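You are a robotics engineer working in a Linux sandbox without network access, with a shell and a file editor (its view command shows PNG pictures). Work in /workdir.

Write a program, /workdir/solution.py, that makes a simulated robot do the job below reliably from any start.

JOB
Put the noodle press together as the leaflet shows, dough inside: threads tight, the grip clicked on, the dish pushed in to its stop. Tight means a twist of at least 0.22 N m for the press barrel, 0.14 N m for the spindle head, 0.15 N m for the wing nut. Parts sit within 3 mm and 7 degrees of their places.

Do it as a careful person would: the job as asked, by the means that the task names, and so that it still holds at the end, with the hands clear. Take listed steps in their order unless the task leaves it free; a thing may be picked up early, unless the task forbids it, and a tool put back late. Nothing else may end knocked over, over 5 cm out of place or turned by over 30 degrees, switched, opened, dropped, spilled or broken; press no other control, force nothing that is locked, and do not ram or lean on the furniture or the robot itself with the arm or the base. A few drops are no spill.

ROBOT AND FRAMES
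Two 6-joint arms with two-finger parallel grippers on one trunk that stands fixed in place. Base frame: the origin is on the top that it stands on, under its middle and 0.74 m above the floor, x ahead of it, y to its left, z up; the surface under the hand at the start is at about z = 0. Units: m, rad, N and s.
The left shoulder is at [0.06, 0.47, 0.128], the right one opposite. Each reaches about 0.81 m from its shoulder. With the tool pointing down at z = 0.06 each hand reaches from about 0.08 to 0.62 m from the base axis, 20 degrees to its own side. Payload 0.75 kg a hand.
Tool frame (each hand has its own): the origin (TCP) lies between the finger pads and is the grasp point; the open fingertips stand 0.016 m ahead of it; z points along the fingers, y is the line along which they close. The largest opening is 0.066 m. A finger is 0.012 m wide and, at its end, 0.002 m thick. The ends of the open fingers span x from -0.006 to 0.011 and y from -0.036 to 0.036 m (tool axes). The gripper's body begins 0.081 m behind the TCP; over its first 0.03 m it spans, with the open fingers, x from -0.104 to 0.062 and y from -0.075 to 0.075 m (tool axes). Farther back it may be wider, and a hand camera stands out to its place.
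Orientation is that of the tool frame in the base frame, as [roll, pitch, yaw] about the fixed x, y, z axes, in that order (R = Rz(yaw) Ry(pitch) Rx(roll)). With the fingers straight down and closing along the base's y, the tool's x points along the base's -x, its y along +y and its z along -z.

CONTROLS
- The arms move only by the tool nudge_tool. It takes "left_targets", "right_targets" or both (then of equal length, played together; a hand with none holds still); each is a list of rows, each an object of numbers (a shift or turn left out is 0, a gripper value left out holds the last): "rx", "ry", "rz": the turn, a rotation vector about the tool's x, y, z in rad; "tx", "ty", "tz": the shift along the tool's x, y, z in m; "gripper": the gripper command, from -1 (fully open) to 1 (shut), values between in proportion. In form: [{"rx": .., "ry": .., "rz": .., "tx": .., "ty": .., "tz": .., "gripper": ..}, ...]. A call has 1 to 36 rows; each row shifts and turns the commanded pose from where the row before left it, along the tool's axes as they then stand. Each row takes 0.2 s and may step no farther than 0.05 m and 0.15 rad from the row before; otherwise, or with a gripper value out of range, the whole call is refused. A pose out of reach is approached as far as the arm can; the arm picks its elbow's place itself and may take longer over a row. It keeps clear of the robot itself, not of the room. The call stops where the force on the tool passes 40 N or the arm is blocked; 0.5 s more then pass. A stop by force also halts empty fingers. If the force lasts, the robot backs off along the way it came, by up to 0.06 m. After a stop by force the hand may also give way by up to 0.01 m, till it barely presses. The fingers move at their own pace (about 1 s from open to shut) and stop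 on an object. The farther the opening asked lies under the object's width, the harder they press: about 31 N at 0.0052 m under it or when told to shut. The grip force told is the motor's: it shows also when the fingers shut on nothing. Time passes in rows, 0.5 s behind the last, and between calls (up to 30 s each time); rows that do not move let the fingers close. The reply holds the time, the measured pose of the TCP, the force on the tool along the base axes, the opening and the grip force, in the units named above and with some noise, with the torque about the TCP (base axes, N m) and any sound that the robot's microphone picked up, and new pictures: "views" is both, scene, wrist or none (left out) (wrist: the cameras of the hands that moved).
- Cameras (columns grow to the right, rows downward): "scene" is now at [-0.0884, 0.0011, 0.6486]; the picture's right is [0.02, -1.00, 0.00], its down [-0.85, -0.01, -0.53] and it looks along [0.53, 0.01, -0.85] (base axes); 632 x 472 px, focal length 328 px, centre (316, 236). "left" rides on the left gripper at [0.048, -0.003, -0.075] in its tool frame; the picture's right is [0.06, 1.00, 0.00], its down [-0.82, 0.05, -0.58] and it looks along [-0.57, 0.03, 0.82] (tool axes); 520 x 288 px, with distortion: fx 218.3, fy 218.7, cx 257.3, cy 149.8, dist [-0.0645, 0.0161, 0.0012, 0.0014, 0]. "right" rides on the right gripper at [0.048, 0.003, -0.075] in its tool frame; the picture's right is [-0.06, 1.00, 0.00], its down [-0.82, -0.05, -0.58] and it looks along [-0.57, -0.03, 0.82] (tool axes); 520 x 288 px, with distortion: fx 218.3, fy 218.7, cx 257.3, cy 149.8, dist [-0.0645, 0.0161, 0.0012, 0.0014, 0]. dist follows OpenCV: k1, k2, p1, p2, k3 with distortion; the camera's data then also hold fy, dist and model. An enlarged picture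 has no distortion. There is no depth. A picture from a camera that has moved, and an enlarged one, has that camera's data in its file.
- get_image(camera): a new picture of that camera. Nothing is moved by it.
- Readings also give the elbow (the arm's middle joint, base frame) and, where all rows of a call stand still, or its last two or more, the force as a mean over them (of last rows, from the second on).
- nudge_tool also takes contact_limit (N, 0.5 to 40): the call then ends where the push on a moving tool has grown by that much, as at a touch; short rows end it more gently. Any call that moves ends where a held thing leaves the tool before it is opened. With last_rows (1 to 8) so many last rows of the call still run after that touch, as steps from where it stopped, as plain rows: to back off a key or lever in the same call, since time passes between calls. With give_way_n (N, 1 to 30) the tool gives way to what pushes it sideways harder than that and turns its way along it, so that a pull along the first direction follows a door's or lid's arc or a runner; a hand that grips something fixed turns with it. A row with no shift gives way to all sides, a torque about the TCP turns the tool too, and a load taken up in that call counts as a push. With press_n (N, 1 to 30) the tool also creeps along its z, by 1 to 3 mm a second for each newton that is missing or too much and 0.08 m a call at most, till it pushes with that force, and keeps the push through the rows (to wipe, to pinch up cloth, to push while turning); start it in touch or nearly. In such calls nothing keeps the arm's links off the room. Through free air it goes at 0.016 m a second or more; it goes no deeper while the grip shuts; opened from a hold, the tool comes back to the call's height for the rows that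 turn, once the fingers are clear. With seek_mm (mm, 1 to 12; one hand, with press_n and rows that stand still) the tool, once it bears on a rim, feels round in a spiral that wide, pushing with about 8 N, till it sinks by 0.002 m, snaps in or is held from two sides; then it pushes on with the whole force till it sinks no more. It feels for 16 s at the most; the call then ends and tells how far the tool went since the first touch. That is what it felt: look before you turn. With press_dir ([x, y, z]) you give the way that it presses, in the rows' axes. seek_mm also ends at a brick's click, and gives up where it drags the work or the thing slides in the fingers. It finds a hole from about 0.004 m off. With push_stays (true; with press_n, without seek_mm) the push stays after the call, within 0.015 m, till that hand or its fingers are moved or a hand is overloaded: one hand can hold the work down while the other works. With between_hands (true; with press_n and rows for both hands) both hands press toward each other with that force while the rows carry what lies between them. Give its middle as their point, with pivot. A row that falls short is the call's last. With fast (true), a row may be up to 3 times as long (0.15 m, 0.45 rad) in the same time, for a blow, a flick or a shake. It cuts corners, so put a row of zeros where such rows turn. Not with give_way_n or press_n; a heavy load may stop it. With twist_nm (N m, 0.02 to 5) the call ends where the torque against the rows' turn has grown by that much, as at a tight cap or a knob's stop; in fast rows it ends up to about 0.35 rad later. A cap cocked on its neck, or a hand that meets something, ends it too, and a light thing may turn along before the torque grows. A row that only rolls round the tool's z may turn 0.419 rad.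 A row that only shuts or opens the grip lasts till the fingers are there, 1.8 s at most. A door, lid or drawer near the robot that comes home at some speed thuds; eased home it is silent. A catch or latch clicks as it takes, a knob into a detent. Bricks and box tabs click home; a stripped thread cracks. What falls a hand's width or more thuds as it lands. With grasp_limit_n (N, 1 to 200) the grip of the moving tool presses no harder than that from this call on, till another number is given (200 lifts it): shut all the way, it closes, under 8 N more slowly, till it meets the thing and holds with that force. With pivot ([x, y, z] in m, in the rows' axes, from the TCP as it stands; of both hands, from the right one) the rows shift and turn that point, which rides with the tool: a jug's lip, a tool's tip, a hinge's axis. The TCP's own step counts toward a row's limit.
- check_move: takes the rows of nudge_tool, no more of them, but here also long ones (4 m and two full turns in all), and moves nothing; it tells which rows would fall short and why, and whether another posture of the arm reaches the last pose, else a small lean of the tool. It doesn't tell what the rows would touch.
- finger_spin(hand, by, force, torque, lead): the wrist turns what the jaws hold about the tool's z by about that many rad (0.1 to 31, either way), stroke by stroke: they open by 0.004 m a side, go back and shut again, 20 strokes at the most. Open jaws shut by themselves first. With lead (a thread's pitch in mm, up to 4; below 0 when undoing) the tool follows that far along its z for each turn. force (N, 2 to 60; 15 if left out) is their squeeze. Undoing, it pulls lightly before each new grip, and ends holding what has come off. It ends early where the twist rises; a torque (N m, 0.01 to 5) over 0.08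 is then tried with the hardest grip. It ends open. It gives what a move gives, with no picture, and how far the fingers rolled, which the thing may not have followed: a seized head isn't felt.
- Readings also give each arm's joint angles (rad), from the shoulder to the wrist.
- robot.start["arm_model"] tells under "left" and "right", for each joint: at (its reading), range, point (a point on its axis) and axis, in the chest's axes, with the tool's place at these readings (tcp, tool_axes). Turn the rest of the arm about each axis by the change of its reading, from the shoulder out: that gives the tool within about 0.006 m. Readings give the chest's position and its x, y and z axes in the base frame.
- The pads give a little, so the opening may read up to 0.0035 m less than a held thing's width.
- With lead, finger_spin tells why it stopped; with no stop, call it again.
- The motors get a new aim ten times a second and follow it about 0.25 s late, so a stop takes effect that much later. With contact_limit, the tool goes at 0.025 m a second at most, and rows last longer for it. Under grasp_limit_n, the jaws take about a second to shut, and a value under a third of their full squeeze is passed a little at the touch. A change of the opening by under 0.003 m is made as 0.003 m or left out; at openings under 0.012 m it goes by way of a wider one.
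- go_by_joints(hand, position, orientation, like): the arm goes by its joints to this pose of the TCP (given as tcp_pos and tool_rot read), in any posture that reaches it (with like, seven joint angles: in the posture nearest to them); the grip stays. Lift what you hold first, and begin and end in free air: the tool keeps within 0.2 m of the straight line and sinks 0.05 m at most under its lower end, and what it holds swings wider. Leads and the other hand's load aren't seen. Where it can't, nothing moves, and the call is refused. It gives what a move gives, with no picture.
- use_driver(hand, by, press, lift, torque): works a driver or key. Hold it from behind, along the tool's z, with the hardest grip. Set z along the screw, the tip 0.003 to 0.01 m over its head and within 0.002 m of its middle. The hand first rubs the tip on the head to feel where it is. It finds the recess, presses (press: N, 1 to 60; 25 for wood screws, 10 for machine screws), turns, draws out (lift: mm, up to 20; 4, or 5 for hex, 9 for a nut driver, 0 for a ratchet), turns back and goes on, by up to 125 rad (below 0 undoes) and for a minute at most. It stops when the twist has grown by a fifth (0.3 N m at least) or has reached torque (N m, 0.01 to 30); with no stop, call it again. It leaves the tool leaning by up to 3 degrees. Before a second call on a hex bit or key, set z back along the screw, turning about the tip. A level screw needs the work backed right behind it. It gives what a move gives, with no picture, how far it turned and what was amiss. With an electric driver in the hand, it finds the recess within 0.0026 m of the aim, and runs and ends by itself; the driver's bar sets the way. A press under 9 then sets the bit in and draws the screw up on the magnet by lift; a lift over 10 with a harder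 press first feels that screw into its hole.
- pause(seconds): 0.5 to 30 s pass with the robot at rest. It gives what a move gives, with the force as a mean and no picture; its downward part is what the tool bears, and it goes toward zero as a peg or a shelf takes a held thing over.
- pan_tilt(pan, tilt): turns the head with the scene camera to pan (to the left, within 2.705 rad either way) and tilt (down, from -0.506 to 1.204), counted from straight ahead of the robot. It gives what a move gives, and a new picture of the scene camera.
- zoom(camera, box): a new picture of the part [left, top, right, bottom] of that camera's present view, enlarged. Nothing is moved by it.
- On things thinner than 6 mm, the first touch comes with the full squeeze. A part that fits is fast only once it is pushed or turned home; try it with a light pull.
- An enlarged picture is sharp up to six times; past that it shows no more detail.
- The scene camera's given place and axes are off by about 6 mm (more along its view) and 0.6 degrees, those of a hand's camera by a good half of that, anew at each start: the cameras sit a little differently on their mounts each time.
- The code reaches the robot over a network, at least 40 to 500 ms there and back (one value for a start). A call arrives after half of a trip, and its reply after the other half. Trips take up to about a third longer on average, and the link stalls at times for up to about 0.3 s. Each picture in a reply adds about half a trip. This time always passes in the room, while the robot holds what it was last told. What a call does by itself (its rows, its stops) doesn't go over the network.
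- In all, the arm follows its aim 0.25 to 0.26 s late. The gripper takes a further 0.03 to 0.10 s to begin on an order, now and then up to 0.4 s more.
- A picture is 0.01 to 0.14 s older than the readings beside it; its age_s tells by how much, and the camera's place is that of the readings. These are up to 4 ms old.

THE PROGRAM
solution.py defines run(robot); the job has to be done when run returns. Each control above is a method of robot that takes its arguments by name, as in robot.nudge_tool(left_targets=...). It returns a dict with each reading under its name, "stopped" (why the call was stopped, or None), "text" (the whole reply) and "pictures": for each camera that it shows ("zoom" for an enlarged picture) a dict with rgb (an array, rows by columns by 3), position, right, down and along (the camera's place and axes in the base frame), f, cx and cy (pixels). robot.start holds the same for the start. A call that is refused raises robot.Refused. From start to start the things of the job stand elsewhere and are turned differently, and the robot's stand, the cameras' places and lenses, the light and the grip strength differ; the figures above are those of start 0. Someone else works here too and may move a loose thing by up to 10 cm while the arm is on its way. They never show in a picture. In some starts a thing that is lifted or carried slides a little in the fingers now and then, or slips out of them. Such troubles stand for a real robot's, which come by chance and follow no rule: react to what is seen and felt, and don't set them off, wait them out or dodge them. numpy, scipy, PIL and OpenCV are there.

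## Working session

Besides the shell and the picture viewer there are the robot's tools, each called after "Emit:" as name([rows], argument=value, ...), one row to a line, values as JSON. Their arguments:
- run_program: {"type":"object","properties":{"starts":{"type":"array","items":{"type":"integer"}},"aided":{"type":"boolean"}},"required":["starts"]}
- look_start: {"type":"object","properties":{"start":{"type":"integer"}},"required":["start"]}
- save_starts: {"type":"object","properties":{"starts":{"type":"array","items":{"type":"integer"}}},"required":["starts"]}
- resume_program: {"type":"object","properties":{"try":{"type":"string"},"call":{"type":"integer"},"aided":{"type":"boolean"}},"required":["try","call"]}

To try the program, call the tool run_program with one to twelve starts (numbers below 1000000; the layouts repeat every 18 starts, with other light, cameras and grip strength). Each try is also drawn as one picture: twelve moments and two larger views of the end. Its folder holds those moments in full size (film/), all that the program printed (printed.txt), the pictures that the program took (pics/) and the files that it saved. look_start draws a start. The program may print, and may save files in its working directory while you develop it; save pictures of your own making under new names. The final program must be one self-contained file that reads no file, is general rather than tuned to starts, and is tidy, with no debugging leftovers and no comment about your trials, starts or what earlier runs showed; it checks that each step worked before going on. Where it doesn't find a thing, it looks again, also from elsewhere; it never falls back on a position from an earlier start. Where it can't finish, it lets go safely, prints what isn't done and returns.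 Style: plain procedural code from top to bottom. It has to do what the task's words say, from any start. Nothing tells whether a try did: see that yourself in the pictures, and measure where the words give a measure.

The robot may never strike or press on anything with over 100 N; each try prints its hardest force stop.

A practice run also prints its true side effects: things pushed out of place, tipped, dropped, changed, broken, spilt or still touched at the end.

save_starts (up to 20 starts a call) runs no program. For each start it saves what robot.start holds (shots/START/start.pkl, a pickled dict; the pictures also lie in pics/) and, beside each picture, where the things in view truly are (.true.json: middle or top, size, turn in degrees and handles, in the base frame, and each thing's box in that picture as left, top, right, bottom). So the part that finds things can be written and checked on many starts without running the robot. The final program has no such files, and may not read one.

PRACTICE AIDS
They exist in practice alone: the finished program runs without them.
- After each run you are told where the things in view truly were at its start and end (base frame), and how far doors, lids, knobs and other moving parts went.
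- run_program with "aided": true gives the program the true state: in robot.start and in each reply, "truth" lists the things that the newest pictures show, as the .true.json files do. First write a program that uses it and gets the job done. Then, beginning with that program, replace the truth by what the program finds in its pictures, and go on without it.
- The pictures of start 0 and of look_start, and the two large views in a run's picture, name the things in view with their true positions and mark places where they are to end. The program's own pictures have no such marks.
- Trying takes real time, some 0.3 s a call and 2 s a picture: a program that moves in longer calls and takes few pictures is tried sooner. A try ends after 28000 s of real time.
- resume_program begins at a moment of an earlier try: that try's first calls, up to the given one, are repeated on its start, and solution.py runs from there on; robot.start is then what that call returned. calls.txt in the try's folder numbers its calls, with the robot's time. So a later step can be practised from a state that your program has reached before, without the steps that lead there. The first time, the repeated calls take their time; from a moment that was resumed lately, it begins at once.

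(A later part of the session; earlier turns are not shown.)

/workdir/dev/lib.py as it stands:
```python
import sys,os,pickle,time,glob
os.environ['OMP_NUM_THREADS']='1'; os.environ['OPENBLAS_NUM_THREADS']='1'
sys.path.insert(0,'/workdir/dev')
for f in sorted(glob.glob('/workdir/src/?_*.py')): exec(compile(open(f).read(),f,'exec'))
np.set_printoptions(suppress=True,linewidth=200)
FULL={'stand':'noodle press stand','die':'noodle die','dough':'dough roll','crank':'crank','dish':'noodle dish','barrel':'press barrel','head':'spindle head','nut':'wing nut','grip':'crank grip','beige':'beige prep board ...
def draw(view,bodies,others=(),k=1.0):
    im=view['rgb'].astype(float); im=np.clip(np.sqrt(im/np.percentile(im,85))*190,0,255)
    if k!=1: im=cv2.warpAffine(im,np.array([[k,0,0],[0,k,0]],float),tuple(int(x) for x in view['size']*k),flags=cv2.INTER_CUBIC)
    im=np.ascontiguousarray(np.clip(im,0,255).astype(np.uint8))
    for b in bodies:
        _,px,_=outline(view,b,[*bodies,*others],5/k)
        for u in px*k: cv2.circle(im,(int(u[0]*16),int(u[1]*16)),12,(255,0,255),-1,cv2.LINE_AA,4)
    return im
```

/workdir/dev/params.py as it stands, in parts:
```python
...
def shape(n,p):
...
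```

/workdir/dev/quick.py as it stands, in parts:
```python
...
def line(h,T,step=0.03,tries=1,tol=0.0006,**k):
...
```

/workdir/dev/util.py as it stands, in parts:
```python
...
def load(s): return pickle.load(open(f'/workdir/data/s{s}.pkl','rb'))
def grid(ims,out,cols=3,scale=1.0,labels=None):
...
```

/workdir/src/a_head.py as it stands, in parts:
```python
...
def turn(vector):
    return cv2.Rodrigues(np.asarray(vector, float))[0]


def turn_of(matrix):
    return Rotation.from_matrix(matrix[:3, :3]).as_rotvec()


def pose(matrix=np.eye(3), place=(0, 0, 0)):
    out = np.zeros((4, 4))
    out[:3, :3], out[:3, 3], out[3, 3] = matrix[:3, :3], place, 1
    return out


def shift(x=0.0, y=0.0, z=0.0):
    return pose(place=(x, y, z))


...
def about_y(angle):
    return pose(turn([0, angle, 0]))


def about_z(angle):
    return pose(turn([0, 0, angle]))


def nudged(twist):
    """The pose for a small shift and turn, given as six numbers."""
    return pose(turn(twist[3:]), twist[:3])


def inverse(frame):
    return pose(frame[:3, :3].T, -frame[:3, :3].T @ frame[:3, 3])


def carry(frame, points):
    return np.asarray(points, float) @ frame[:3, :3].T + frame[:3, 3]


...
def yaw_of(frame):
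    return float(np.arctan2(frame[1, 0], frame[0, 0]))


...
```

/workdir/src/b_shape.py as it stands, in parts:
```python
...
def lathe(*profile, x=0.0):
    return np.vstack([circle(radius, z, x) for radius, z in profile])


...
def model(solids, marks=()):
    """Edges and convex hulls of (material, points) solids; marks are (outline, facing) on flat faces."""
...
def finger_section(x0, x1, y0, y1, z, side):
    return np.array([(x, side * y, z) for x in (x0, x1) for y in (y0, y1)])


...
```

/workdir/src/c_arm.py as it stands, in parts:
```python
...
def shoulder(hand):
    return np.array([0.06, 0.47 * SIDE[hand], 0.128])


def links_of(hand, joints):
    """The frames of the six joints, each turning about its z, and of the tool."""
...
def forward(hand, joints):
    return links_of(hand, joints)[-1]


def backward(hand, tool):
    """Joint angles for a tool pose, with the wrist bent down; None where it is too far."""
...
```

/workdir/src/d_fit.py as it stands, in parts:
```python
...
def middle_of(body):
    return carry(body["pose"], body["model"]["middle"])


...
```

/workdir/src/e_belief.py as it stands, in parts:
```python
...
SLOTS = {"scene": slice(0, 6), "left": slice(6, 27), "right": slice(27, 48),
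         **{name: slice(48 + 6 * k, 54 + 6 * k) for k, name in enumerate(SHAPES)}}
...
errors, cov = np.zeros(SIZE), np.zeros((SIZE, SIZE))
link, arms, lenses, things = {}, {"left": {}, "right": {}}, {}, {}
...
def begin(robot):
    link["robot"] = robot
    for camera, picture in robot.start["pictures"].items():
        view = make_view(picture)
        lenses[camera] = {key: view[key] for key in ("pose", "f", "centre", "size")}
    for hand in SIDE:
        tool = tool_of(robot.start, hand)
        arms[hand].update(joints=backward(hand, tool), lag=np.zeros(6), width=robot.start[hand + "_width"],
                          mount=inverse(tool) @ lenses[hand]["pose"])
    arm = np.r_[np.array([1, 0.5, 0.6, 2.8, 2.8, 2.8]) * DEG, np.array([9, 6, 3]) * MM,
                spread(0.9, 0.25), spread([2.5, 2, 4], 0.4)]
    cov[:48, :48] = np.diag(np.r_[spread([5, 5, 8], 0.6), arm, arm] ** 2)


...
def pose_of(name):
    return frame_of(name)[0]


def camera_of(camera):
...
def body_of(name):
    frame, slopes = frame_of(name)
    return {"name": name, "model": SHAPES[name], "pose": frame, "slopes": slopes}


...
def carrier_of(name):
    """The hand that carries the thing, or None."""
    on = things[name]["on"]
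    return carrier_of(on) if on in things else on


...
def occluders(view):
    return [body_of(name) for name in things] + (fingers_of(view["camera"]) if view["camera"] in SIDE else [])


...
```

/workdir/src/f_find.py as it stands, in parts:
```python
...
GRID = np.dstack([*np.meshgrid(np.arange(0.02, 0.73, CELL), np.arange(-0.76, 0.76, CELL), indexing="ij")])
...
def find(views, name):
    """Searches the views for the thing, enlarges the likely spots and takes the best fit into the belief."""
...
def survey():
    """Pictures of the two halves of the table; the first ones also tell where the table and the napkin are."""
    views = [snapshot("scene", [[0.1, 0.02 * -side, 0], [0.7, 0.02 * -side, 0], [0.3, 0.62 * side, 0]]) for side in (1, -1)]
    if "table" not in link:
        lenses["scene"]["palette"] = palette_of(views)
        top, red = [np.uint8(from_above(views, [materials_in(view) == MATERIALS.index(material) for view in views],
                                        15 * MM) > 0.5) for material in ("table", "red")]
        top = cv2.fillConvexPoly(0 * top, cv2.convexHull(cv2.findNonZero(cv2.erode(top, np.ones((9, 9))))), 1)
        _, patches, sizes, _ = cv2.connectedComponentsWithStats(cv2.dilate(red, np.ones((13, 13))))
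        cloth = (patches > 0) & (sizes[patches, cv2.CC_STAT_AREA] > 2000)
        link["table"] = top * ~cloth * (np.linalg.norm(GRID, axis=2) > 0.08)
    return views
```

```bash
cd /workdir && cat > src/g_move.py <<'E'


# ---------------------------------------------------------------- moving the arms

OPEN = 65.9 * MM
PLAY = np.array([4.5, 29, 8.5, 2.5, 2, 4.5]) / 1000
SAFE_RANGE = np.array([[-2.9, 2.9], [-1.6, 1.15], [0.56, 2.85], [-2.9, 2.9], [0.25, 2.12], [-2.98, 2.98]])
HAND_SOLIDS = [box(-22, 22, -77, 77, -100, -75), box(20, 64, -13, 13, -95, -68), box(-42, 15, -21, 21, -135, -100),
               box(-42, 28, -35, 35, -225, -135),
               np.array([(x, y, z) for x, z in ((-110, -96), (-120, -119), (-77, -139), (-42, -135), (-42, -105))
                         for y in (-23, 23)])]


class Setback(Exception):
    """A step did not go as planned; the robot looks again and starts it anew."""


def slack_of(joints):
    """How far the joints are from their safe limits, in rad."""
    return -1.0 if joints is None else min((joints - SAFE_RANGE[:, 0]).min(), (SAFE_RANGE[:, 1] - joints).min())


def joints_for(hand, tool):
    """The joint readings at which the tool truly has this pose, or None."""
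    own = errors[SLOTS[hand]]
    joints = backward(hand, shift(*-own[6:9]) @ tool @ inverse(nudged(own[9:15])))
    return None if joints is None else joints - own[:6]


def play_of(hand):
    """How far each joint may trail its aim; the shoulder's friction grows with the reach."""
    wrist = links_of(hand, arms[hand]["joints"])[4][:3, 3]
    return PLAY * [1, np.linalg.norm((wrist - shoulder(hand))[:2]), 1, 1, 1, 1]


def row_of(change):
    return dict(zip(("tx", "ty", "tz", "rx", "ry", "rz"), map(float, np.r_[change[:3, 3], turn_of(change)])))


def drive(hand, postures, pace=1.0, **options):
    """Runs the joints through the postures, with the aim leading each joint by its play."""
    arm, play = arms[hand], play_of(hand)
    now = arm["joints"]
    lead = (arm["aim"] - now).clip(-play, play)
    aims = [now + lead]
    for posture in postures:
        change = posture - now
        lead = np.where(np.abs(change) > 0.0006, 0.85 * play * np.sign(change), lead)
        far, angle = np.sum([gap(forward(hand, now + change * k / 4), forward(hand, now + change * (k + 1) / 4))
                             for k in range(4)], 0)
        count = int(max(far / 0.03, angle / 0.11, np.abs(change).max() / 0.15) / pace) + 1
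        first = int(np.abs(now + lead - aims[-1]).max() < 0.002)
        aims += [now + lead + change * k / count for k in range(first, count + 1)]
        now = posture
    tools = [forward(hand, aim) for aim in aims]
    rows = [row_of(inverse(a) @ b) for a, b in zip(tools, tools[1:])]
    for start in range(0, len(rows), 36):
        reply = call("nudge_tool", **{hand + "_targets": rows[start:start + 36]}, **options)
        arm["aim"] = arm["joints"] if reply["stopped"] else aims[min(start + 36, len(rows))]
        if reply["stopped"]:
            break
    return reply


def line_between(start, goal):
    """Poses along the straight way to the goal."""
    far, angle = gap(start, goal)
    count = int(max(far / 0.01, angle / 0.08)) + 1
    return [pose(start[:3, :3] @ turn(turn_of(inverse(start) @ goal) * k / count),
                 start[:3, 3] + (goal - start)[:3, 3] * k / count) for k in range(1, count + 1)]


def glide(hand, goal, pace=1.0, **options):
    """Moves the tool along a straight line."""
    postures = [joints_for(hand, tool) for tool in line_between(pose_of(hand), goal)]
    if min(map(slack_of, postures)) < -0.2:
        raise Setback(f"the {hand} arm does not reach")
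    return drive(hand, postures, pace, **options)


def settle(hand, goal, within=0.7 * MM, tries=4):
    """Moves the tool to the goal and corrects what the soft joints leave over; returns the distance left."""
    for _ in range(tries):
        far, angle = gap(pose_of(hand), goal)
        if far < within and angle < 12 * within or glide(hand, goal)["stopped"]:
            break
    return gap(pose_of(hand), goal)[0]


def set_jaws(hand, width, force=200):
    order = float(np.clip(1 - 2 * width / OPEN, -1, 1))
    return call("nudge_tool", **{hand + "_targets": [{"gripper": order}]}, grasp_limit_n=force)


# ---------------------------------------------------------------- keeping clear

def surface(shape, spacing):
    """Points spread over the faces of a model."""
    points = []
    for hull in shape["hulls"]:
        for corners in hull["points"][ConvexHull(hull["points"]).simplices]:
            shares = np.linspace(0, 1, int(np.linalg.norm(corners - np.roll(corners, 1, 0), axis=1).max() / spacing * 2) + 2)
            points += [corners[0] + (corners[1] - corners[0]) * u + np.outer(shares[shares <= 1.001 - u], corners[2] - corners[0])
                       for u in shares]
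    points = np.vstack(points)
    return points[np.unique(np.round(points / spacing), axis=0, return_index=True)[1]]


SURFACES = {name: surface(shape, np.clip(shape["radius"] / 14, 3 * MM, 12 * MM)) for name, shape in SHAPES.items()}
TRUNK = surface(model([("black", lathe((48, 0), (48, 60))), ("black", lathe((30, 60), (30, 500)))]), 15 * MM)


def obstacles(without=()):
    """Points on everything that stands on the table."""
    return np.vstack([TRUNK, link.get("cloth", TRUNK[:0])] + [carry(pose_of(name), SURFACES[name]) for name in things
                                                   if name not in without and not carrier_of(name)])


def bulk_of(solids):
    """Corners and face planes of convex solids given in mm."""
    planes = [np.unique(ConvexHull(points * MM).equations.round(5), axis=0) for points in solids]
    return {"corners": np.vstack(solids) * MM, "planes": np.vstack(planes),
            "starts": np.cumsum([0] + [len(rows) for rows in planes[:-1]])}


def hand_bulk(width, loads=()):
    """The hand at this opening with boxes round its loads, given as (name, pose in the tool's frame)."""
    sections = [(-3, 8, 0, 2, 16), (-12, 15, 0, 15, -15), (-26, 27, 0, 29, -48), (-26, 27, 0, 29, -76)]
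    solids = [np.vstack([finger_section(*a, side), finger_section(*b, side)]) + [0, side * width / MM / 2, 0]
              for a, b in zip(sections, sections[1:]) for side in (1, -1)]
    for name, frame in loads:
        limits = np.c_[SHAPES[name]["points"].min(0), SHAPES[name]["points"].max(0)]
        solids.append(carry(frame, box(*limits.ravel())) / MM)
    return bulk_of(solids + HAND_SOLIDS)


def present_bulk(hand):
    return hand_bulk(arms[hand]["width"], [(name, inverse(pose_of(hand)) @ pose_of(name)) for name in things
                                           if carrier_of(name) == hand])


def room(tool, bulk, cloud):
    """The distance from the bulk at this pose to the nearest of the points, up to 40 mm."""
    local = carry(inverse(tool), cloud)
    local = local[((local > bulk["corners"].min(0) - 0.04) & (local < bulk["corners"].max(0) + 0.04)).all(1)]
    sides = bulk["planes"][:, :3] @ local.T + bulk["planes"][:, 3:]
    return np.maximum.reduceat(sides, bulk["starts"]).min(initial=0.04)


def arm_room(hand, joints, bulk, cloud):
    """The distance from the hand and forearm to the table and the points."""
    own = errors[SLOTS[hand]]
    links = [shift(*own[6:9]) @ frame for frame in links_of(hand, joints + own[:6])]
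    local = carry(inverse(links[3]), cloud[cloud[:, 2] > 0.05])
    local[:, 2] = np.maximum(np.abs(local[:, 2] - SIDE[hand] * -FOREARM / -2) - FOREARM / 2, 0)
    return min(room(links[6], bulk, cloud), carry(links[6], bulk["corners"])[:, 2].min(),
               np.linalg.norm(local, axis=1).min() - 0.04)


def travel(hand, goal):
    """Takes the tool through free air to the goal, by a way round where the straight one is blocked."""
    start, end = arms[hand]["joints"], joints_for(hand, goal)
    if slack_of(end) < -0.1:
        raise Setback(f"the {hand} arm does not reach")
    bulk, cloud = present_bulk(hand), obstacles()
    ends = [(joints, arm_room(hand, joints, bulk, cloud) - 2 * MM) for joints in (start, end)]

    def blocked(joints):
        margin = min(25 * MM, *(free + 0.04 * np.linalg.norm(joints - near) for near, free in ends))
        return arm_room(hand, joints, bulk, cloud) < margin

    for attempt in range(600):
        swerve = np.sqrt(attempt) * 0.05 * (RANDOM.standard_normal(6) + 0.4 * RANDOM.standard_normal((2, 6)))
        swerve *= [0.3, 0.7, 0.7, 0.4, 0.7, 0.3]
        vias = (start + np.outer(np.sort(RANDOM.uniform(size=2)), end - start) + swerve).clip(*SAFE_RANGE.T)
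        way = [start, *vias, end] if attempt else [start, end]
        if not any(map(blocked, way[1:-1])) and not any(
                blocked(a + (b - a) * share) for a, b in zip(way, way[1:])
                for share in RANDOM.permutation(np.linspace(0, 1, int(np.abs(b - a).max() / 0.03) + 2))):
            if drive(hand, way[1:])["stopped"]:
                raise Setback(f"the {hand} arm was stopped on its way")
            return
    raise Setback(f"no free way for the {hand} arm")


def park(hand):
    goal = pose(DOWN, [0.25, 0.5 * SIDE[hand], 0.28])
    if gap(pose_of(hand), goal)[0] > 0.03:
        travel(hand, goal)
E
python - <<'E'
s=open('/workdir/src/e_belief.py').read()
s=s.replace("joints=backward(hand, tool), lag=np.zeros(6),","joints=backward(hand, tool), aim=backward(hand, tool),")
open('/workdir/src/e_belief.py','w').write(s)
s=open('/workdir/src/f_find.py').read()
s=s.replace('''        link["table"] = top * ~cloth * (np.linalg.norm(GRID, axis=2) > 0.08)
''','''        link["table"] = top * ~cloth * (np.linalg.norm(GRID, axis=2) > 0.08)
        folds = GRID[::4, ::4][cv2.erode(np.uint8(cloth), np.ones((17, 17)))[::4, ::4] > 0]
        link["cloth"] = np.c_[folds, np.full(len(folds), 0.025)]
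''')
open('/workdir/src/f_find.py','w').write(s)
E
cat > dev/h.py <<'E'
# dev harness: logging, overlays, checkpoints
exec(open('/workdir/dev/lib.py').read())
from PIL import Image
class H: n=0; t=0; f=None; truth={}; r=None; pics=True
def log(*a):
    if H.f is None: H.f=open('log.txt','a')
    print('%d t%.0f'%(H.n,H.t),*a,file=H.f,flush=True)
def f1(v,k=1): return '['+' '.join('%.1f'%(x/k) for x in v)+']'
def fp(T): return f1(T[:3,3],MM)+' z'+f1(T[:2,2],DEG)+'%s yaw%.0f'%('v' if T[2,2]<0 else '^',yaw_of(T)/DEG)
_call=call
def call(control,**k):
    r=_call(control,**k); H.n+=1; H.t=r.get('t',H.t)
    for t in r.get('truth',[]) or []: H.truth[t['name']]=t
    if 'left_tcp_pos' in r:
        H.r=r; hs=[h for h in SIDE if h+'_targets' in k or k.get('hand')==h]
        o={a:b for a,b in k.items() if 'targets' not in a and a!='hand'}
        for h in hs:
            log(' ',h[0].upper(),control[:5],len(k.get(h+'_targets',[])),o or '',fp(pose_of(h)),'F',f1(r[h+'_ft_force']),'Mz%.2f'%r[h+'_wrist_torque'][2],'w%.1f/%.0f'%(r[h+'_width']/MM,r[h+'_finger_force']),r['stopped'] or '')
        x=[l for l in r['text'].split('\n') if l and not l.startswith(('t:','left','right','chest','head pan','truth'))]
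        if x and control!='pan_tilt': log('    >',' | '.join(x)[:420])
    return r
_observe=observe
def observe(view,bodies):
    e0=errors.copy(); b0=[middle_of(b) for b in bodies]; c0=camera_of(view['camera'])[0]
    r=_observe(view,bodies); c1=camera_of(view['camera'])[0]
    if bodies:
        mv={b['name']:np.linalg.norm(carry(inverse(c1),middle_of(body_of(b['name'])))-carry(inverse(c0),m))/MM for b,m in zip(bodies,b0) if b['name'] in things}
        log('    see',view['camera'],' '.join('%s %.2f/%.1f'%(n,s,mv.get(n,0)) for n,s in r.items()) or 'NONE of '+','.join(b['name'] for b in bodies),'cam %.1f/%.2f'%(gap(c0,c1)[0]/MM,gap(c0,c1)[1]/DEG))
    H.view=view
    return r
def overlay(view,tag=''):
    if H.pics:
        view['pose']=camera_of(view['camera'])[0]
        Image.fromarray(draw(view,occluders(view),k=1.0 if view['camera']=='scene' else 1.25)).save('v%04d%s.jpg'%(H.n,tag),quality=88)
_look=look
def look(*a,**k):
    r=_look(*a,**k); overlay(H.view); return r
def checkpoint(tag=''):
    log('CHECKPOINT',tag)
    pickle.dump((H.n,errors,cov,{k:v for k,v in link.items() if k!='robot'},arms,lenses,things,globals().get('done')),open('ck%d.pkl'%H.n,'wb'))
def restore(robot,path):
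    H.n,errors[:],cov[:],l,a,le,th,dn=pickle.load(open('/workdir/runs/'+path,'rb'))
    link.update(l,robot=robot); arms.update(a); lenses.update(le); things.update(th)
    if dn is not None: done[:]=dn
def state():
    for n in things: log('   ',n,things[n]['on'] or '',fp(pose_of(n)))
    for h in SIDE: log('   ',h,f1(errors[SLOTS[h]][:6],DEG),f1(errors[SLOTS[h]][6:9],MM),f1(errors[SLOTS[h]][15:18],MM),f1(errors[SLOTS[h]][18:21],DEG))
E
cat > solution.py <<'E'
exec(open('/workdir/dev/h.py').read())
def run(robot):
    begin(robot)
    for h in SIDE: park(h)
    call('pan_tilt',pan=0,tilt=1.05)
    V=survey()
    for n in SHAPES: log(n,find(V,n))
    state(); checkpoint('found')
    for h in SIDE:
        s=SIDE[h]
        for x,y,z,yaw,tilt in ((0.22,0.2,0.2,-20,0),(0.25,0.3,0.2,-70,15),(0.3,0.15,0.18,30,-15),(0.22,0.1,0.16,0,0)):
            travel(h,pose(about_z(s*yaw*DEG)@about_y(tilt*DEG)@DOWN,[x,s*y,z]))
            look(h)
        park(h)
    state(); checkpoint('calibrated')
E
cat > /tmp/t.py <<'E'
exec(open('/workdir/dev/lib.py').read())
print({n:len(p) for n,p in SURFACES.items()},len(TRUNK),time.process_time())
for h in SIDE:
    L=links_of(h,np.array([.9,.3,1.1,.3,1.6,.9])); print(carry(inverse(L[3]),L[2][:3,3]))
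E
python /tmp/t.py
```

```text
{'stand': 1255, 'beige': 1042, 'blue': 1042, 'leaflet': 1330, 'dish': 1014, 'head': 1376, 'dough': 1006, 'barrel': 1939, 'die': 691, 'crank': 728, 'grip': 415, 'nut': 272} 631 3.685691426
[0.  0.  0.3]
[ 0.  -0.  -0.3]
```

```bash
cd /workdir && sed -i 's|SIDE\[hand\] \* -FOREARM / -2|SIDE[hand] * FOREARM / 2|' src/g_move.py
```

```text
(no output)
```

Emit:
run_program(starts=[0,1,7,13])

```text
start 0: the program ran to its end; ended at 63 s after 35 calls; force stops 0; side effects: none; picture: runs/010_start0/film.png
truly, at the start (base frame, m): noodle press stand middle [0.419, -0.041, 0.028], turned -96.0 degrees; noodle die middle [0.396, 0.175, 0.013], turned 13.0 degrees; dough roll middle [0.338, 0.42, 0.027], turned 34.0 degrees; crank middle [0.376, -0.182, 0.025], turned -9.0 degrees; noodle dish middle [0.542, -0.417, 0.01], turned 153.0 degrees; press barrel middle [0.342, 0.291, 0.046], turned 86.0 degrees; spindle head middle [0.434, 0.331, 0.037], turned 147.0 degrees; wing nut middle [0.574, -0.302, 0.009], turned -91.0 degrees; crank grip middle [0.23, -0.18, 0.015], turned 140.0 degrees; beige prep board middle [0.402, 0.286, 0.004], turned -94.0 degrees; blue prep board middle [0.339, -0.323, 0.008], turned -86.0 degrees; noodle press leaflet middle [0.639, -0.028, 0.133], turned -90.0 degrees
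truly, at the end (base frame, m): noodle press stand middle [0.419, -0.041, 0.028], turned -96.0 degrees; noodle die middle [0.396, 0.175, 0.013], turned 13.0 degrees; dough roll middle [0.338, 0.42, 0.027], turned 34.0 degrees; crank middle [0.376, -0.182, 0.025], turned -9.0 degrees; noodle dish middle [0.542, -0.417, 0.01], turned 153.0 degrees; press barrel middle [0.342, 0.291, 0.046], turned 86.0 degrees; spindle head middle [0.434, 0.331, 0.037], turned 147.0 degrees; wing nut middle [0.574, -0.302, 0.009], turned -91.0 degrees; crank grip middle [0.23, -0.18, 0.015], turned 140.0 degrees; napkin middle [0.393, 0.553, 0.019], its own corners [[0.388, 0.567, 0.001], [0.329, 0.482, 0.001], [0.484, 0.516, 0.001], [0.448, 0.68, -0.017]], 23% lying open; blue prep board middle [0.339, -0.323, 0.008], turned -86.0 degrees; beige prep board middle [0.402, 0.286, 0.004], turned -94.0 degrees

start 1: the program ran to its end; ended at 69 s after 36 calls; force stops 0; side effects: none; picture: runs/010_start1/film.png
truly, at the start (base frame, m): noodle press stand middle [0.321, 0.012, 0.028], turned -84.0 degrees; noodle die middle [0.372, 0.355, 0.013], turned 10.0 degrees; dough roll middle [0.107, 0.249, 0.019], turned 68.0 degrees; crank middle [0.293, 0.148, 0.022], turned 60.0 degrees; noodle dish middle [0.229, -0.415, 0.016], turned -13.0 degrees; press barrel middle [0.287, 0.362, 0.036], turned -41.0 degrees; spindle head middle [0.349, 0.272, 0.049], turned 87.0 degrees; wing nut middle [0.347, -0.108, 0.016], turned 146.0 degrees; crank grip middle [0.215, -0.107, 0.016], turned 49.0 degrees; blue prep board middle [0.266, -0.251, 0.008], turned -87.0 degrees; beige prep board middle [0.302, 0.32, 0.004], turned -93.0 degrees; noodle press leaflet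 middle [0.548, 0.038, 0.133], turned -89.0 degrees
truly, at the end (base frame, m): noodle press stand middle [0.321, 0.012, 0.028], turned -84.0 degrees; noodle die middle [0.372, 0.355, 0.013], turned 10.0 degrees; dough roll middle [0.107, 0.249, 0.019], turned 68.0 degrees; crank middle [0.293, 0.148, 0.022], turned 60.0 degrees; noodle dish middle [0.229, -0.415, 0.016], turned -13.0 degrees; press barrel middle [0.287, 0.362, 0.036], turned -41.0 degrees; spindle head middle [0.349, 0.272, 0.049], turned 87.0 degrees; wing nut middle [0.347, -0.108, 0.016], turned 146.0 degrees; crank grip middle [0.215, -0.107, 0.016], turned 49.0 degrees; napkin middle [0.294, 0.603, 0.019], its own corners [[0.289, 0.617, 0.001], [0.229, 0.532, 0.001], [0.384, 0.566, 0.001], [0.348, 0.73, -0.017]], 23% lying open; beige prep board middle [0.302, 0.32, 0.004], turned -93.0 degrees; blue prep board middle [0.266, -0.251, 0.008], turned -87.0 degrees

start 7: the program ran to its end; ended at 63 s after 36 calls; force stops 0; side effects: none; picture: runs/010_start7/film.png
truly, at the start (base frame, m): noodle press stand middle [0.422, 0.043, 0.028], turned 112.0 degrees; noodle die middle [0.408, 0.181, 0.013], turned 78.0 degrees; dough roll middle [0.178, 0.179, 0.019], turned 123.0 degrees; crank middle [0.37, -0.449, 0.017], turned 137.0 degrees; noodle dish middle [0.481, -0.362, 0.018], turned -164.0 degrees; press barrel middle [0.374, 0.324, 0.036], turned -93.0 degrees; spindle head middle [0.455, 0.255, 0.049], turned 88.0 degrees; wing nut middle [0.339, -0.086, 0.009], turned -23.0 degrees; crank grip middle [0.498, -0.15, 0.019], turned -125.0 degrees; blue prep board middle [0.403, -0.273, 0.008], turned -89.0 degrees; beige prep board middle [0.407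, 0.302, 0.004], turned -92.0 degrees; noodle press leaflet middle [0.642, 0.012, 0.133], turned -90.0 degrees
truly, at the end (base frame, m): noodle press stand middle [0.422, 0.043, 0.028], turned 112.0 degrees; noodle die middle [0.408, 0.181, 0.013], turned 78.0 degrees; dough roll middle [0.178, 0.179, 0.019], turned 123.0 degrees; crank middle [0.37, -0.449, 0.017], turned 137.0 degrees; noodle dish middle [0.481, -0.362, 0.018], turned -164.0 degrees; press barrel middle [0.374, 0.324, 0.036], turned -93.0 degrees; spindle head middle [0.455, 0.255, 0.049], turned 88.0 degrees; wing nut middle [0.339, -0.086, 0.009], turned -23.0 degrees; crank grip middle [0.498, -0.15, 0.019], turned -125.0 degrees; napkin middle [0.394, 0.603, 0.019], its own corners [[0.389, 0.617, 0.001], [0.329, 0.532, 0.001], [0.484, 0.566, 0.001], [0.448, 0.73, -0.017]], 23% lying open; beige prep board middle [0.407, 0.302, 0.004], turned -92.0 degrees; blue prep board middle [0.403, -0.273, 0.008], turned -89.0 degrees

start 13: the program ran to its end; ended at 68 s after 35 calls; force stops 0; side effects: none; picture: runs/010_start13/film.png
truly, at the start (base frame, m): noodle press stand middle [0.385, 0.093, 0.028], turned -97.0 degrees; noodle die middle [0.234, 0.002, 0.005], turned 30.0 degrees; dough roll middle [0.372, 0.261, 0.027], turned 125.0 degrees; crank middle [0.312, -0.124, 0.029], turned -116.0 degrees; noodle dish middle [0.417, -0.29, 0.018], turned 70.0 degrees; press barrel middle [0.291, 0.355, 0.046], turned 85.0 degrees; spindle head middle [0.415, 0.354, 0.037], turned -64.0 degrees; wing nut middle [0.19, -0.159, 0.009], turned 107.0 degrees; crank grip middle [0.192, -0.085, 0.011], turned -155.0 degrees; beige prep board middle [0.351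, 0.35, 0.004], turned -95.0 degrees; blue prep board middle [0.348, -0.21, 0.008], turned -90.0 degrees; noodle press leaflet middle [0.593, 0.075, 0.133], turned -90.0 degrees; napkin middle [0.344, 0.653, 0.019], its own corners [[0.339, 0.667, 0.001], [0.279, 0.582, 0.001], [0.434, 0.616, 0.001], [0.398, 0.78, -0.017]], 23% lying open
truly, at the end (base frame, m): noodle press stand middle [0.385, 0.093, 0.028], turned -97.0 degrees; noodle die middle [0.234, 0.002, 0.005], turned 30.0 degrees; dough roll middle [0.372, 0.261, 0.027], turned 125.0 degrees; crank middle [0.312, -0.124, 0.029], turned -116.0 degrees; noodle dish middle [0.417, -0.29, 0.018], turned 70.0 degrees; press barrel middle [0.291, 0.355, 0.046], turned 85.0 degrees; spindle head middle [0.415, 0.354, 0.037], turned -64.0 degrees; wing nut middle [0.19, -0.159, 0.009], turned 107.0 degrees; crank grip middle [0.192, -0.085, 0.011], turned -155.0 degrees; napkin middle [0.344, 0.653, 0.019], its own corners [[0.339, 0.667, 0.001], [0.279, 0.582, 0.001], [0.434, 0.616, 0.001], [0.398, 0.78, -0.017]], 23% lying open; beige prep board middle [0.351, 0.35, 0.004], turned -95.0 degrees; blue prep board middle [0.348, -0.21, 0.008], turned -90.0 degrees
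```

```bash
cd /workdir && cat > dev/m.py <<'E'
import sys,glob,re,numpy as np
sys.path.insert(0,'/workdir/dev')
from util import *
# m.py run a b [cols] [scale]: montage of overlays with call numbers in a..b
run,a,b=sys.argv[1],int(sys.argv[2]),int(sys.argv[3]); cols=int(sys.argv[4]) if len(sys.argv)>4 else 2; sc=float(sys.argv[5]) if len(sys.argv)>5 else 1
fs=[f for f in sorted(glob.glob(f'/workdir/runs/{run}/v*.jpg')) if a<=int(re.search(r'/v(\d+)',f)[1])<=b]
ims=[np.array(Image.open(f)) for f in fs]
grid(ims,'/tmp/a.png',cols,sc,labels=[f.split('/')[-1] for f in fs]); print(len(fs))
E
grep -v "see scene" runs/010_start0/log.txt | cut -c1-260; for s in 1 7 13; do grep -E "see (left|right)|   (left|right) \[" runs/010_start$s/log.txt | cut -c1-200 | grep -v finger; done; python dev/m.py 010_start0 0 99 2 1
```

```text
1 t4   L nudge 16  [248.2 502.0 279.1] z[0.3 -0.9]v yaw-180 F [5.4 -0.2 5.4] Mz0.17 w65.9/0 
2 t8   R nudge 15  [246.3 -498.7 279.0] z[0.3 1.2]v yaw180 F [4.0 0.2 5.3] Mz-0.13 w65.9/0 
6 t9 stand True
7 t9 beige True
8 t9 blue True
9 t9 leaflet True
10 t9 dish True
11 t9 head True
12 t9 dough True
13 t9 barrel True
14 t9 die True
15 t9 crank True
16 t9 grip True
17 t9 nut True
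17 t9     stand  [434.9 -43.2 0.1] z[0.1 0.0]^ yaw174
17 t9     beige  [395.9 285.9 -0.0] z[0.0 0.1]^ yaw-4
17 t9     blue  [333.2 -324.1 -0.1] z[-0.0 -0.0]^ yaw4
17 t9     leaflet  [536.2 -28.9 0.0] z[0.0 0.0]^ yaw0
17 t9     dish  [534.9 -418.2 1.7] z[0.0 0.0]^ yaw63
17 t9     head  [462.4 309.6 37.6] z[-48.0 31.2]^ yaw-123
17 t9     dough  [332.5 421.1 7.3] z[1.6 2.0]^ yaw-1
17 t9     barrel  [337.0 290.9 8.2] z[-0.5 -0.0]^ yaw3
17 t9     die  [391.0 175.6 8.3] z[0.3 0.3]^ yaw-1
17 t9     crank  [341.5 -177.8 10.1] z[-0.1 0.3]^ yaw-9
17 t9     grip  [219.6 -196.3 23.0] z[10.9 52.5]v yaw168
17 t9     nut  [578.3 -303.6 10.4] z[-57.3 1.3]v yaw-91
17 t9     left [0.0 0.0 0.0 0.0 0.0 0.0] [0.0 0.0 0.0] [0.0 0.0 0.0] [0.0 0.0 0.0]
17 t9     right [0.0 0.0 0.0 0.0 0.0 0.0] [0.0 0.0 0.0] [0.0 0.0 0.0] [0.0 0.0 0.0]
17 t9 CHECKPOINT found
18 t30   L nudge 13  [217.5 200.8 196.3] z[0.0 0.4]v yaw160 F [-3.4 6.5 -3.3] Mz-0.07 w65.9/0 
19 t30     see left finger 0.86/0.0 cam 3.4/0.11
19 t30     see left stand 0.54/11.8 beige 0.68/11.8 dough 0.62/11.2 die 0.78/11.4 cam 7.3/1.32
20 t34   L nudge 10  [250.1 298.0 200.7] z[-5.1 13.8]v yaw110 F [4.9 -7.3 1.7] Mz0.13 w65.9/0 
21 t34     see left finger 0.85/0.0 cam 0.0/0.03
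21 t34     see left stand 0.53/3.1 beige 0.84/2.3 head 0.52/2.4 dough 0.73/2.4 barrel 0.64/2.3 die 0.71/2.5 cam 0.8/0.30
22 t38   L nudge 18  [298.5 150.6 178.4] z[12.7 7.7]v yaw-151 F [-4.0 8.4 -3.1] Mz-0.08 w65.9/0 
23 t38     see left finger 0.86/0.0 cam 0.1/0.04
23 t38     see left stand 0.50/1.5 beige 0.81/1.2 head 0.61/1.3 barrel 0.51/1.3 die 0.75/1.2 cam 1.6/0.20
24 t41   L nudge 7  [220.8 100.2 159.2] z[0.2 0.1]v yaw-180 F [1.2 -0.1 3.5] Mz0.09 w65.9/0 
25 t41     see left finger 0.85/0.0 cam 0.1/0.01
25 t41     see left stand 0.59/0.2 beige 0.65/0.3 blue 0.45/0.3 die 0.76/0.1 cam 0.4/0.09
26 t45   L nudge 17  [250.2 498.9 279.5] z[-0.2 -1.2]v yaw-180 F [5.4 -0.3 5.0] Mz0.12 w65.9/0 
27 t49   R nudge 13  [219.2 -204.4 194.6] z[0.2 -1.1]v yaw-160 F [-3.3 -6.1 -2.6] Mz0.12 w65.9/0 
28 t49     see right finger 0.79/0.0 cam 2.7/0.08
28 t49     see right stand 0.74/24.4 blue 0.83/37.5 crank 0.75/30.1 grip 0.79/31.7 cam 13.2/5.31
29 t52   R nudge 10  [249.2 -297.8 200.6] z[-4.7 -13.6]v yaw-110 F [4.6 6.4 2.4] Mz-0.05 w65.9/0 
30 t52     see right finger 0.85/0.0 cam 0.0/0.03
30 t52     see right stand 0.73/1.4 blue 0.89/1.3 dish 0.78/1.7 crank 0.84/1.9 grip 0.70/1.2 cam 1.5/0.27
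31 t57   R nudge 18  [301.4 -151.2 179.6] z[12.6 -7.7]v yaw150 F [-4.2 -8.2 -2.7] Mz0.07 w65.9/0 
32 t57     see right finger 0.86/0.0 cam 0.0/0.01
32 t57     see right stand 0.74/1.4 blue 0.86/1.0 dish 0.73/2.3 crank 0.77/1.1 nut 0.68/2.3 cam 1.7/0.37
33 t59   R nudge 7  [221.6 -98.1 159.2] z[0.5 -0.1]v yaw180 F [0.8 0.4 3.6] Mz-0.12 w65.9/0 
34 t59     see right finger 0.86/0.0 cam 0.0/0.00
34 t59     see right stand 0.75/1.6 beige 0.83/2.3 blue 0.82/1.4 crank 0.73/1.5 grip 0.77/1.8 cam 1.3/0.14
35 t63   R nudge 17  [250.3 -499.4 277.8] z[0.3 1.1]v yaw-180 F [5.0 0.8 3.5] Mz-0.09 w65.9/0 
35 t63     stand  [435.3 -42.9 0.1] z[0.0 0.0]^ yaw174
35 t63     beige  [396.7 287.0 -0.1] z[-0.0 0.0]^ yaw-4
35 t63     blue  [333.1 -323.5 -0.0] z[-0.0 -0.0]^ yaw4
35 t63     leaflet  [536.2 -28.9 0.0] z[0.0 0.0]^ yaw0
35 t63     dish  [535.0 -417.8 1.6] z[-0.0 0.1]^ yaw63
35 t63     head  [462.7 310.1 37.7] z[-48.0 31.3]^ yaw-123
35 t63     dough  [332.1 421.0 8.4] z[1.4 1.9]^ yaw-2
35 t63     barrel  [337.1 291.3 8.5] z[-0.4 -0.1]^ yaw3
35 t63     die  [391.1 176.0 8.3] z[0.3 0.3]^ yaw-1
35 t63     crank  [342.4 -177.8 9.0] z[-0.2 0.5]^ yaw-9
35 t63     grip  [220.3 -196.3 21.8] z[10.9 52.5]v yaw168
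35 t63     nut  [578.4 -303.2 10.3] z[-57.3 1.4]v yaw-91
35 t63     left [-0.2 -0.1 -0.2 0.4 1.5 -0.3] [-3.1 -0.7 1.5] [1.7 -0.5 -3.2] [0.0 -0.1 0.1]
35 t63     right [-1.1 -0.1 0.0 4.9 -0.9 -0.1] [-8.8 -6.3 0.1] [0.1 -0.8 -2.6] [0.3 -0.2 -0.0]
35 t63 CHECKPOINT calibrated
18 t8     left [0.0 0.0 0.0 0.0 0.0 0.0] [0.0 0.0 0.0] [0.0 0.0 0.0] [0.0 0.0 0.0]
18 t8     right [0.0 0.0 0.0 0.0 0.0 0.0] [0.0 0.0 0.0] [0.0 0.0 0.0] [0.0 0.0 0.0]
20 t34     see left stand 0.62/8.9 beige 0.93/10.4 blue 0.65/14.5 head 0.81/8.1 barrel 0.78/10.3 crank 0.87/8.7 cam 7.1/1.71
22 t37     see left stand 0.72/1.7 beige 0.93/1.3 head 0.74/1.6 dough 0.75/1.7 barrel 0.75/2.0 die 0.83/1.5 crank 0.86/1.6 cam 1.9/0.10
24 t42     see left stand 0.56/0.6 beige 0.82/0.7 head 0.69/0.7 barrel 0.80/1.0 crank 0.68/0.6 cam 0.4/0.08
26 t45     see left stand 0.67/0.8 beige 0.87/0.5 blue 0.55/1.0 barrel 0.74/0.6 crank 0.82/0.6 grip 0.76/1.6 cam 0.9/0.13
29 t53     see right stand 0.60/8.2 blue 0.90/16.0 dish 0.80/22.1 grip 0.68/12.2 nut 0.72/11.1 cam 9.5/4.45
31 t56     see right stand 0.69/0.8 blue 0.91/0.7 dish 0.85/0.8 grip 0.67/0.6 nut 0.76/0.9 cam 0.9/0.20
33 t61     see right stand 0.64/1.5 blue 0.87/0.7 dish 0.75/0.6 nut 0.62/1.2 cam 1.0/0.18
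35 t64     see right stand 0.70/0.5 blue 0.79/0.6 dish 0.75/0.6 crank 0.88/0.8 grip 0.74/0.7 nut 0.65/0.5 cam 0.6/0.04
36 t69     left [-0.2 0.2 -0.1 1.2 -0.6 0.7] [3.2 -1.8 0.4] [0.6 -0.0 -1.8] [-0.0 0.0 -0.0]
36 t69     right [-1.3 -0.1 -0.3 3.8 0.8 0.6] [4.0 -7.9 1.0] [2.6 -0.1 -4.1] [-0.2 0.2 0.3]
18 t8     left [0.0 0.0 0.0 0.0 0.0 0.0] [0.0 0.0 0.0] [0.0 0.0 0.0] [0.0 0.0 0.0]
18 t8     right [0.0 0.0 0.0 0.0 0.0 0.0] [0.0 0.0 0.0] [0.0 0.0 0.0] [0.0 0.0 0.0]
20 t30     see left stand 0.63/4.7 beige 0.76/11.8 head 0.72/9.5 dough 0.83/12.5 die 0.85/6.8 cam 8.0/3.41
22 t33     see left stand 0.62/2.6 beige 0.84/2.6 dough 0.66/2.5 barrel 0.70/3.0 die 0.77/2.8 cam 1.0/0.33
24 t38     see left stand 0.65/3.0 beige 0.80/3.6 head 0.72/3.2 barrel 0.69/3.3 die 0.81/3.1 cam 1.7/0.29
26 t40     see left stand 0.63/0.4 beige 0.75/0.4 head 0.67/0.4 dough 0.64/0.6 die 0.83/0.4 cam 0.5/0.11
29 t48     see right stand 0.55/5.4 blue 0.85/1.4 crank 0.78/4.8 grip 0.63/1.4 nut 0.76/2.6 cam 3.8/1.16
31 t51     see right stand 0.56/1.6 blue 0.81/1.2 dish 0.67/1.4 crank 0.80/1.2 grip 0.76/1.4 nut 0.73/1.5 cam 0.8/0.18
33 t56     see right stand 0.66/1.7 blue 0.78/1.6 dish 0.66/2.3 grip 0.51/1.9 nut 0.70/1.4 cam 2.0/0.24
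35 t58     see right stand 0.65/0.6 blue 0.78/0.7 grip 0.59/0.7 nut 0.76/0.6 cam 0.3/0.10
36 t63     left [-0.3 0.0 -0.2 2.6 -0.5 1.3] [9.8 0.9 0.8] [1.9 6.0 -1.3] [-0.1 0.0 -0.0]
36 t63     right [-0.5 0.0 -0.1 0.5 -0.8 -0.3] [-2.5 -4.8 -0.3] [5.6 0.7 -1.8] [-0.1 0.4 0.2]
17 t8     left [0.0 0.0 0.0 0.0 0.0 0.0] [0.0 0.0 0.0] [0.0 0.0 0.0] [0.0 0.0 0.0]
17 t8     right [0.0 0.0 0.0 0.0 0.0 0.0] [0.0 0.0 0.0] [0.0 0.0 0.0] [0.0 0.0 0.0]
19 t33     see left stand 0.62/10.8 beige 0.85/18.2 barrel 0.63/15.8 die 0.69/13.7 grip 0.60/15.8 nut 0.64/17.8 cam 7.0/3.07
21 t36     see left stand 0.62/1.7 beige 0.90/1.6 blue 0.77/2.1 head 0.76/1.7 dough 0.81/1.7 barrel 0.82/1.8 die 0.68/2.1 grip 0.55/2.4 cam 2.2/0.33
23 t42     see left stand 0.69/0.9 beige 0.84/1.6 head 0.54/2.1 dough 0.69/1.4 barrel 0.59/1.1 cam 1.2/0.37
25 t44     see left stand 0.71/0.5 beige 0.84/0.4 blue 0.72/1.3 barrel 0.51/0.4 die 0.83/0.8 grip 0.69/1.2 cam 0.6/0.16
28 t52     see right stand 0.73/16.0 blue 0.82/16.5 dish 0.78/16.8 die 0.69/18.7 crank 0.71/15.7 grip 0.74/18.3 nut 0.87/17.9 cam 7.7/2.44
30 t56     see right stand 0.93/2.1 blue 0.91/2.0 dish 0.83/1.9 die 0.85/2.1 crank 0.75/1.8 grip 0.78/1.9 nut 0.88/2.0 cam 1.1/0.17
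32 t61     see right stand 0.66/2.1 blue 0.91/1.4 dish 0.82/1.4 crank 0.79/1.7 cam 2.1/0.19
34 t63     see right stand 0.57/0.7 blue 0.79/0.8 dish 0.73/0.7 die 0.78/0.7 crank 0.75/0.7 grip 0.74/0.7 nut 0.85/0.8 cam 0.7/0.03
35 t68     left [-0.9 -0.1 0.0 2.7 -0.9 -0.3] [-4.1 8.0 1.0] [-2.2 4.8 -3.0] [-0.2 -0.2 0.2]
35 t68     right [-0.2 -0.1 -0.3 1.9 -0.8 0.1] [-0.1 2.5 0.3] [1.4 1.5 -7.0] [0.1 0.1 0.4]
8
```

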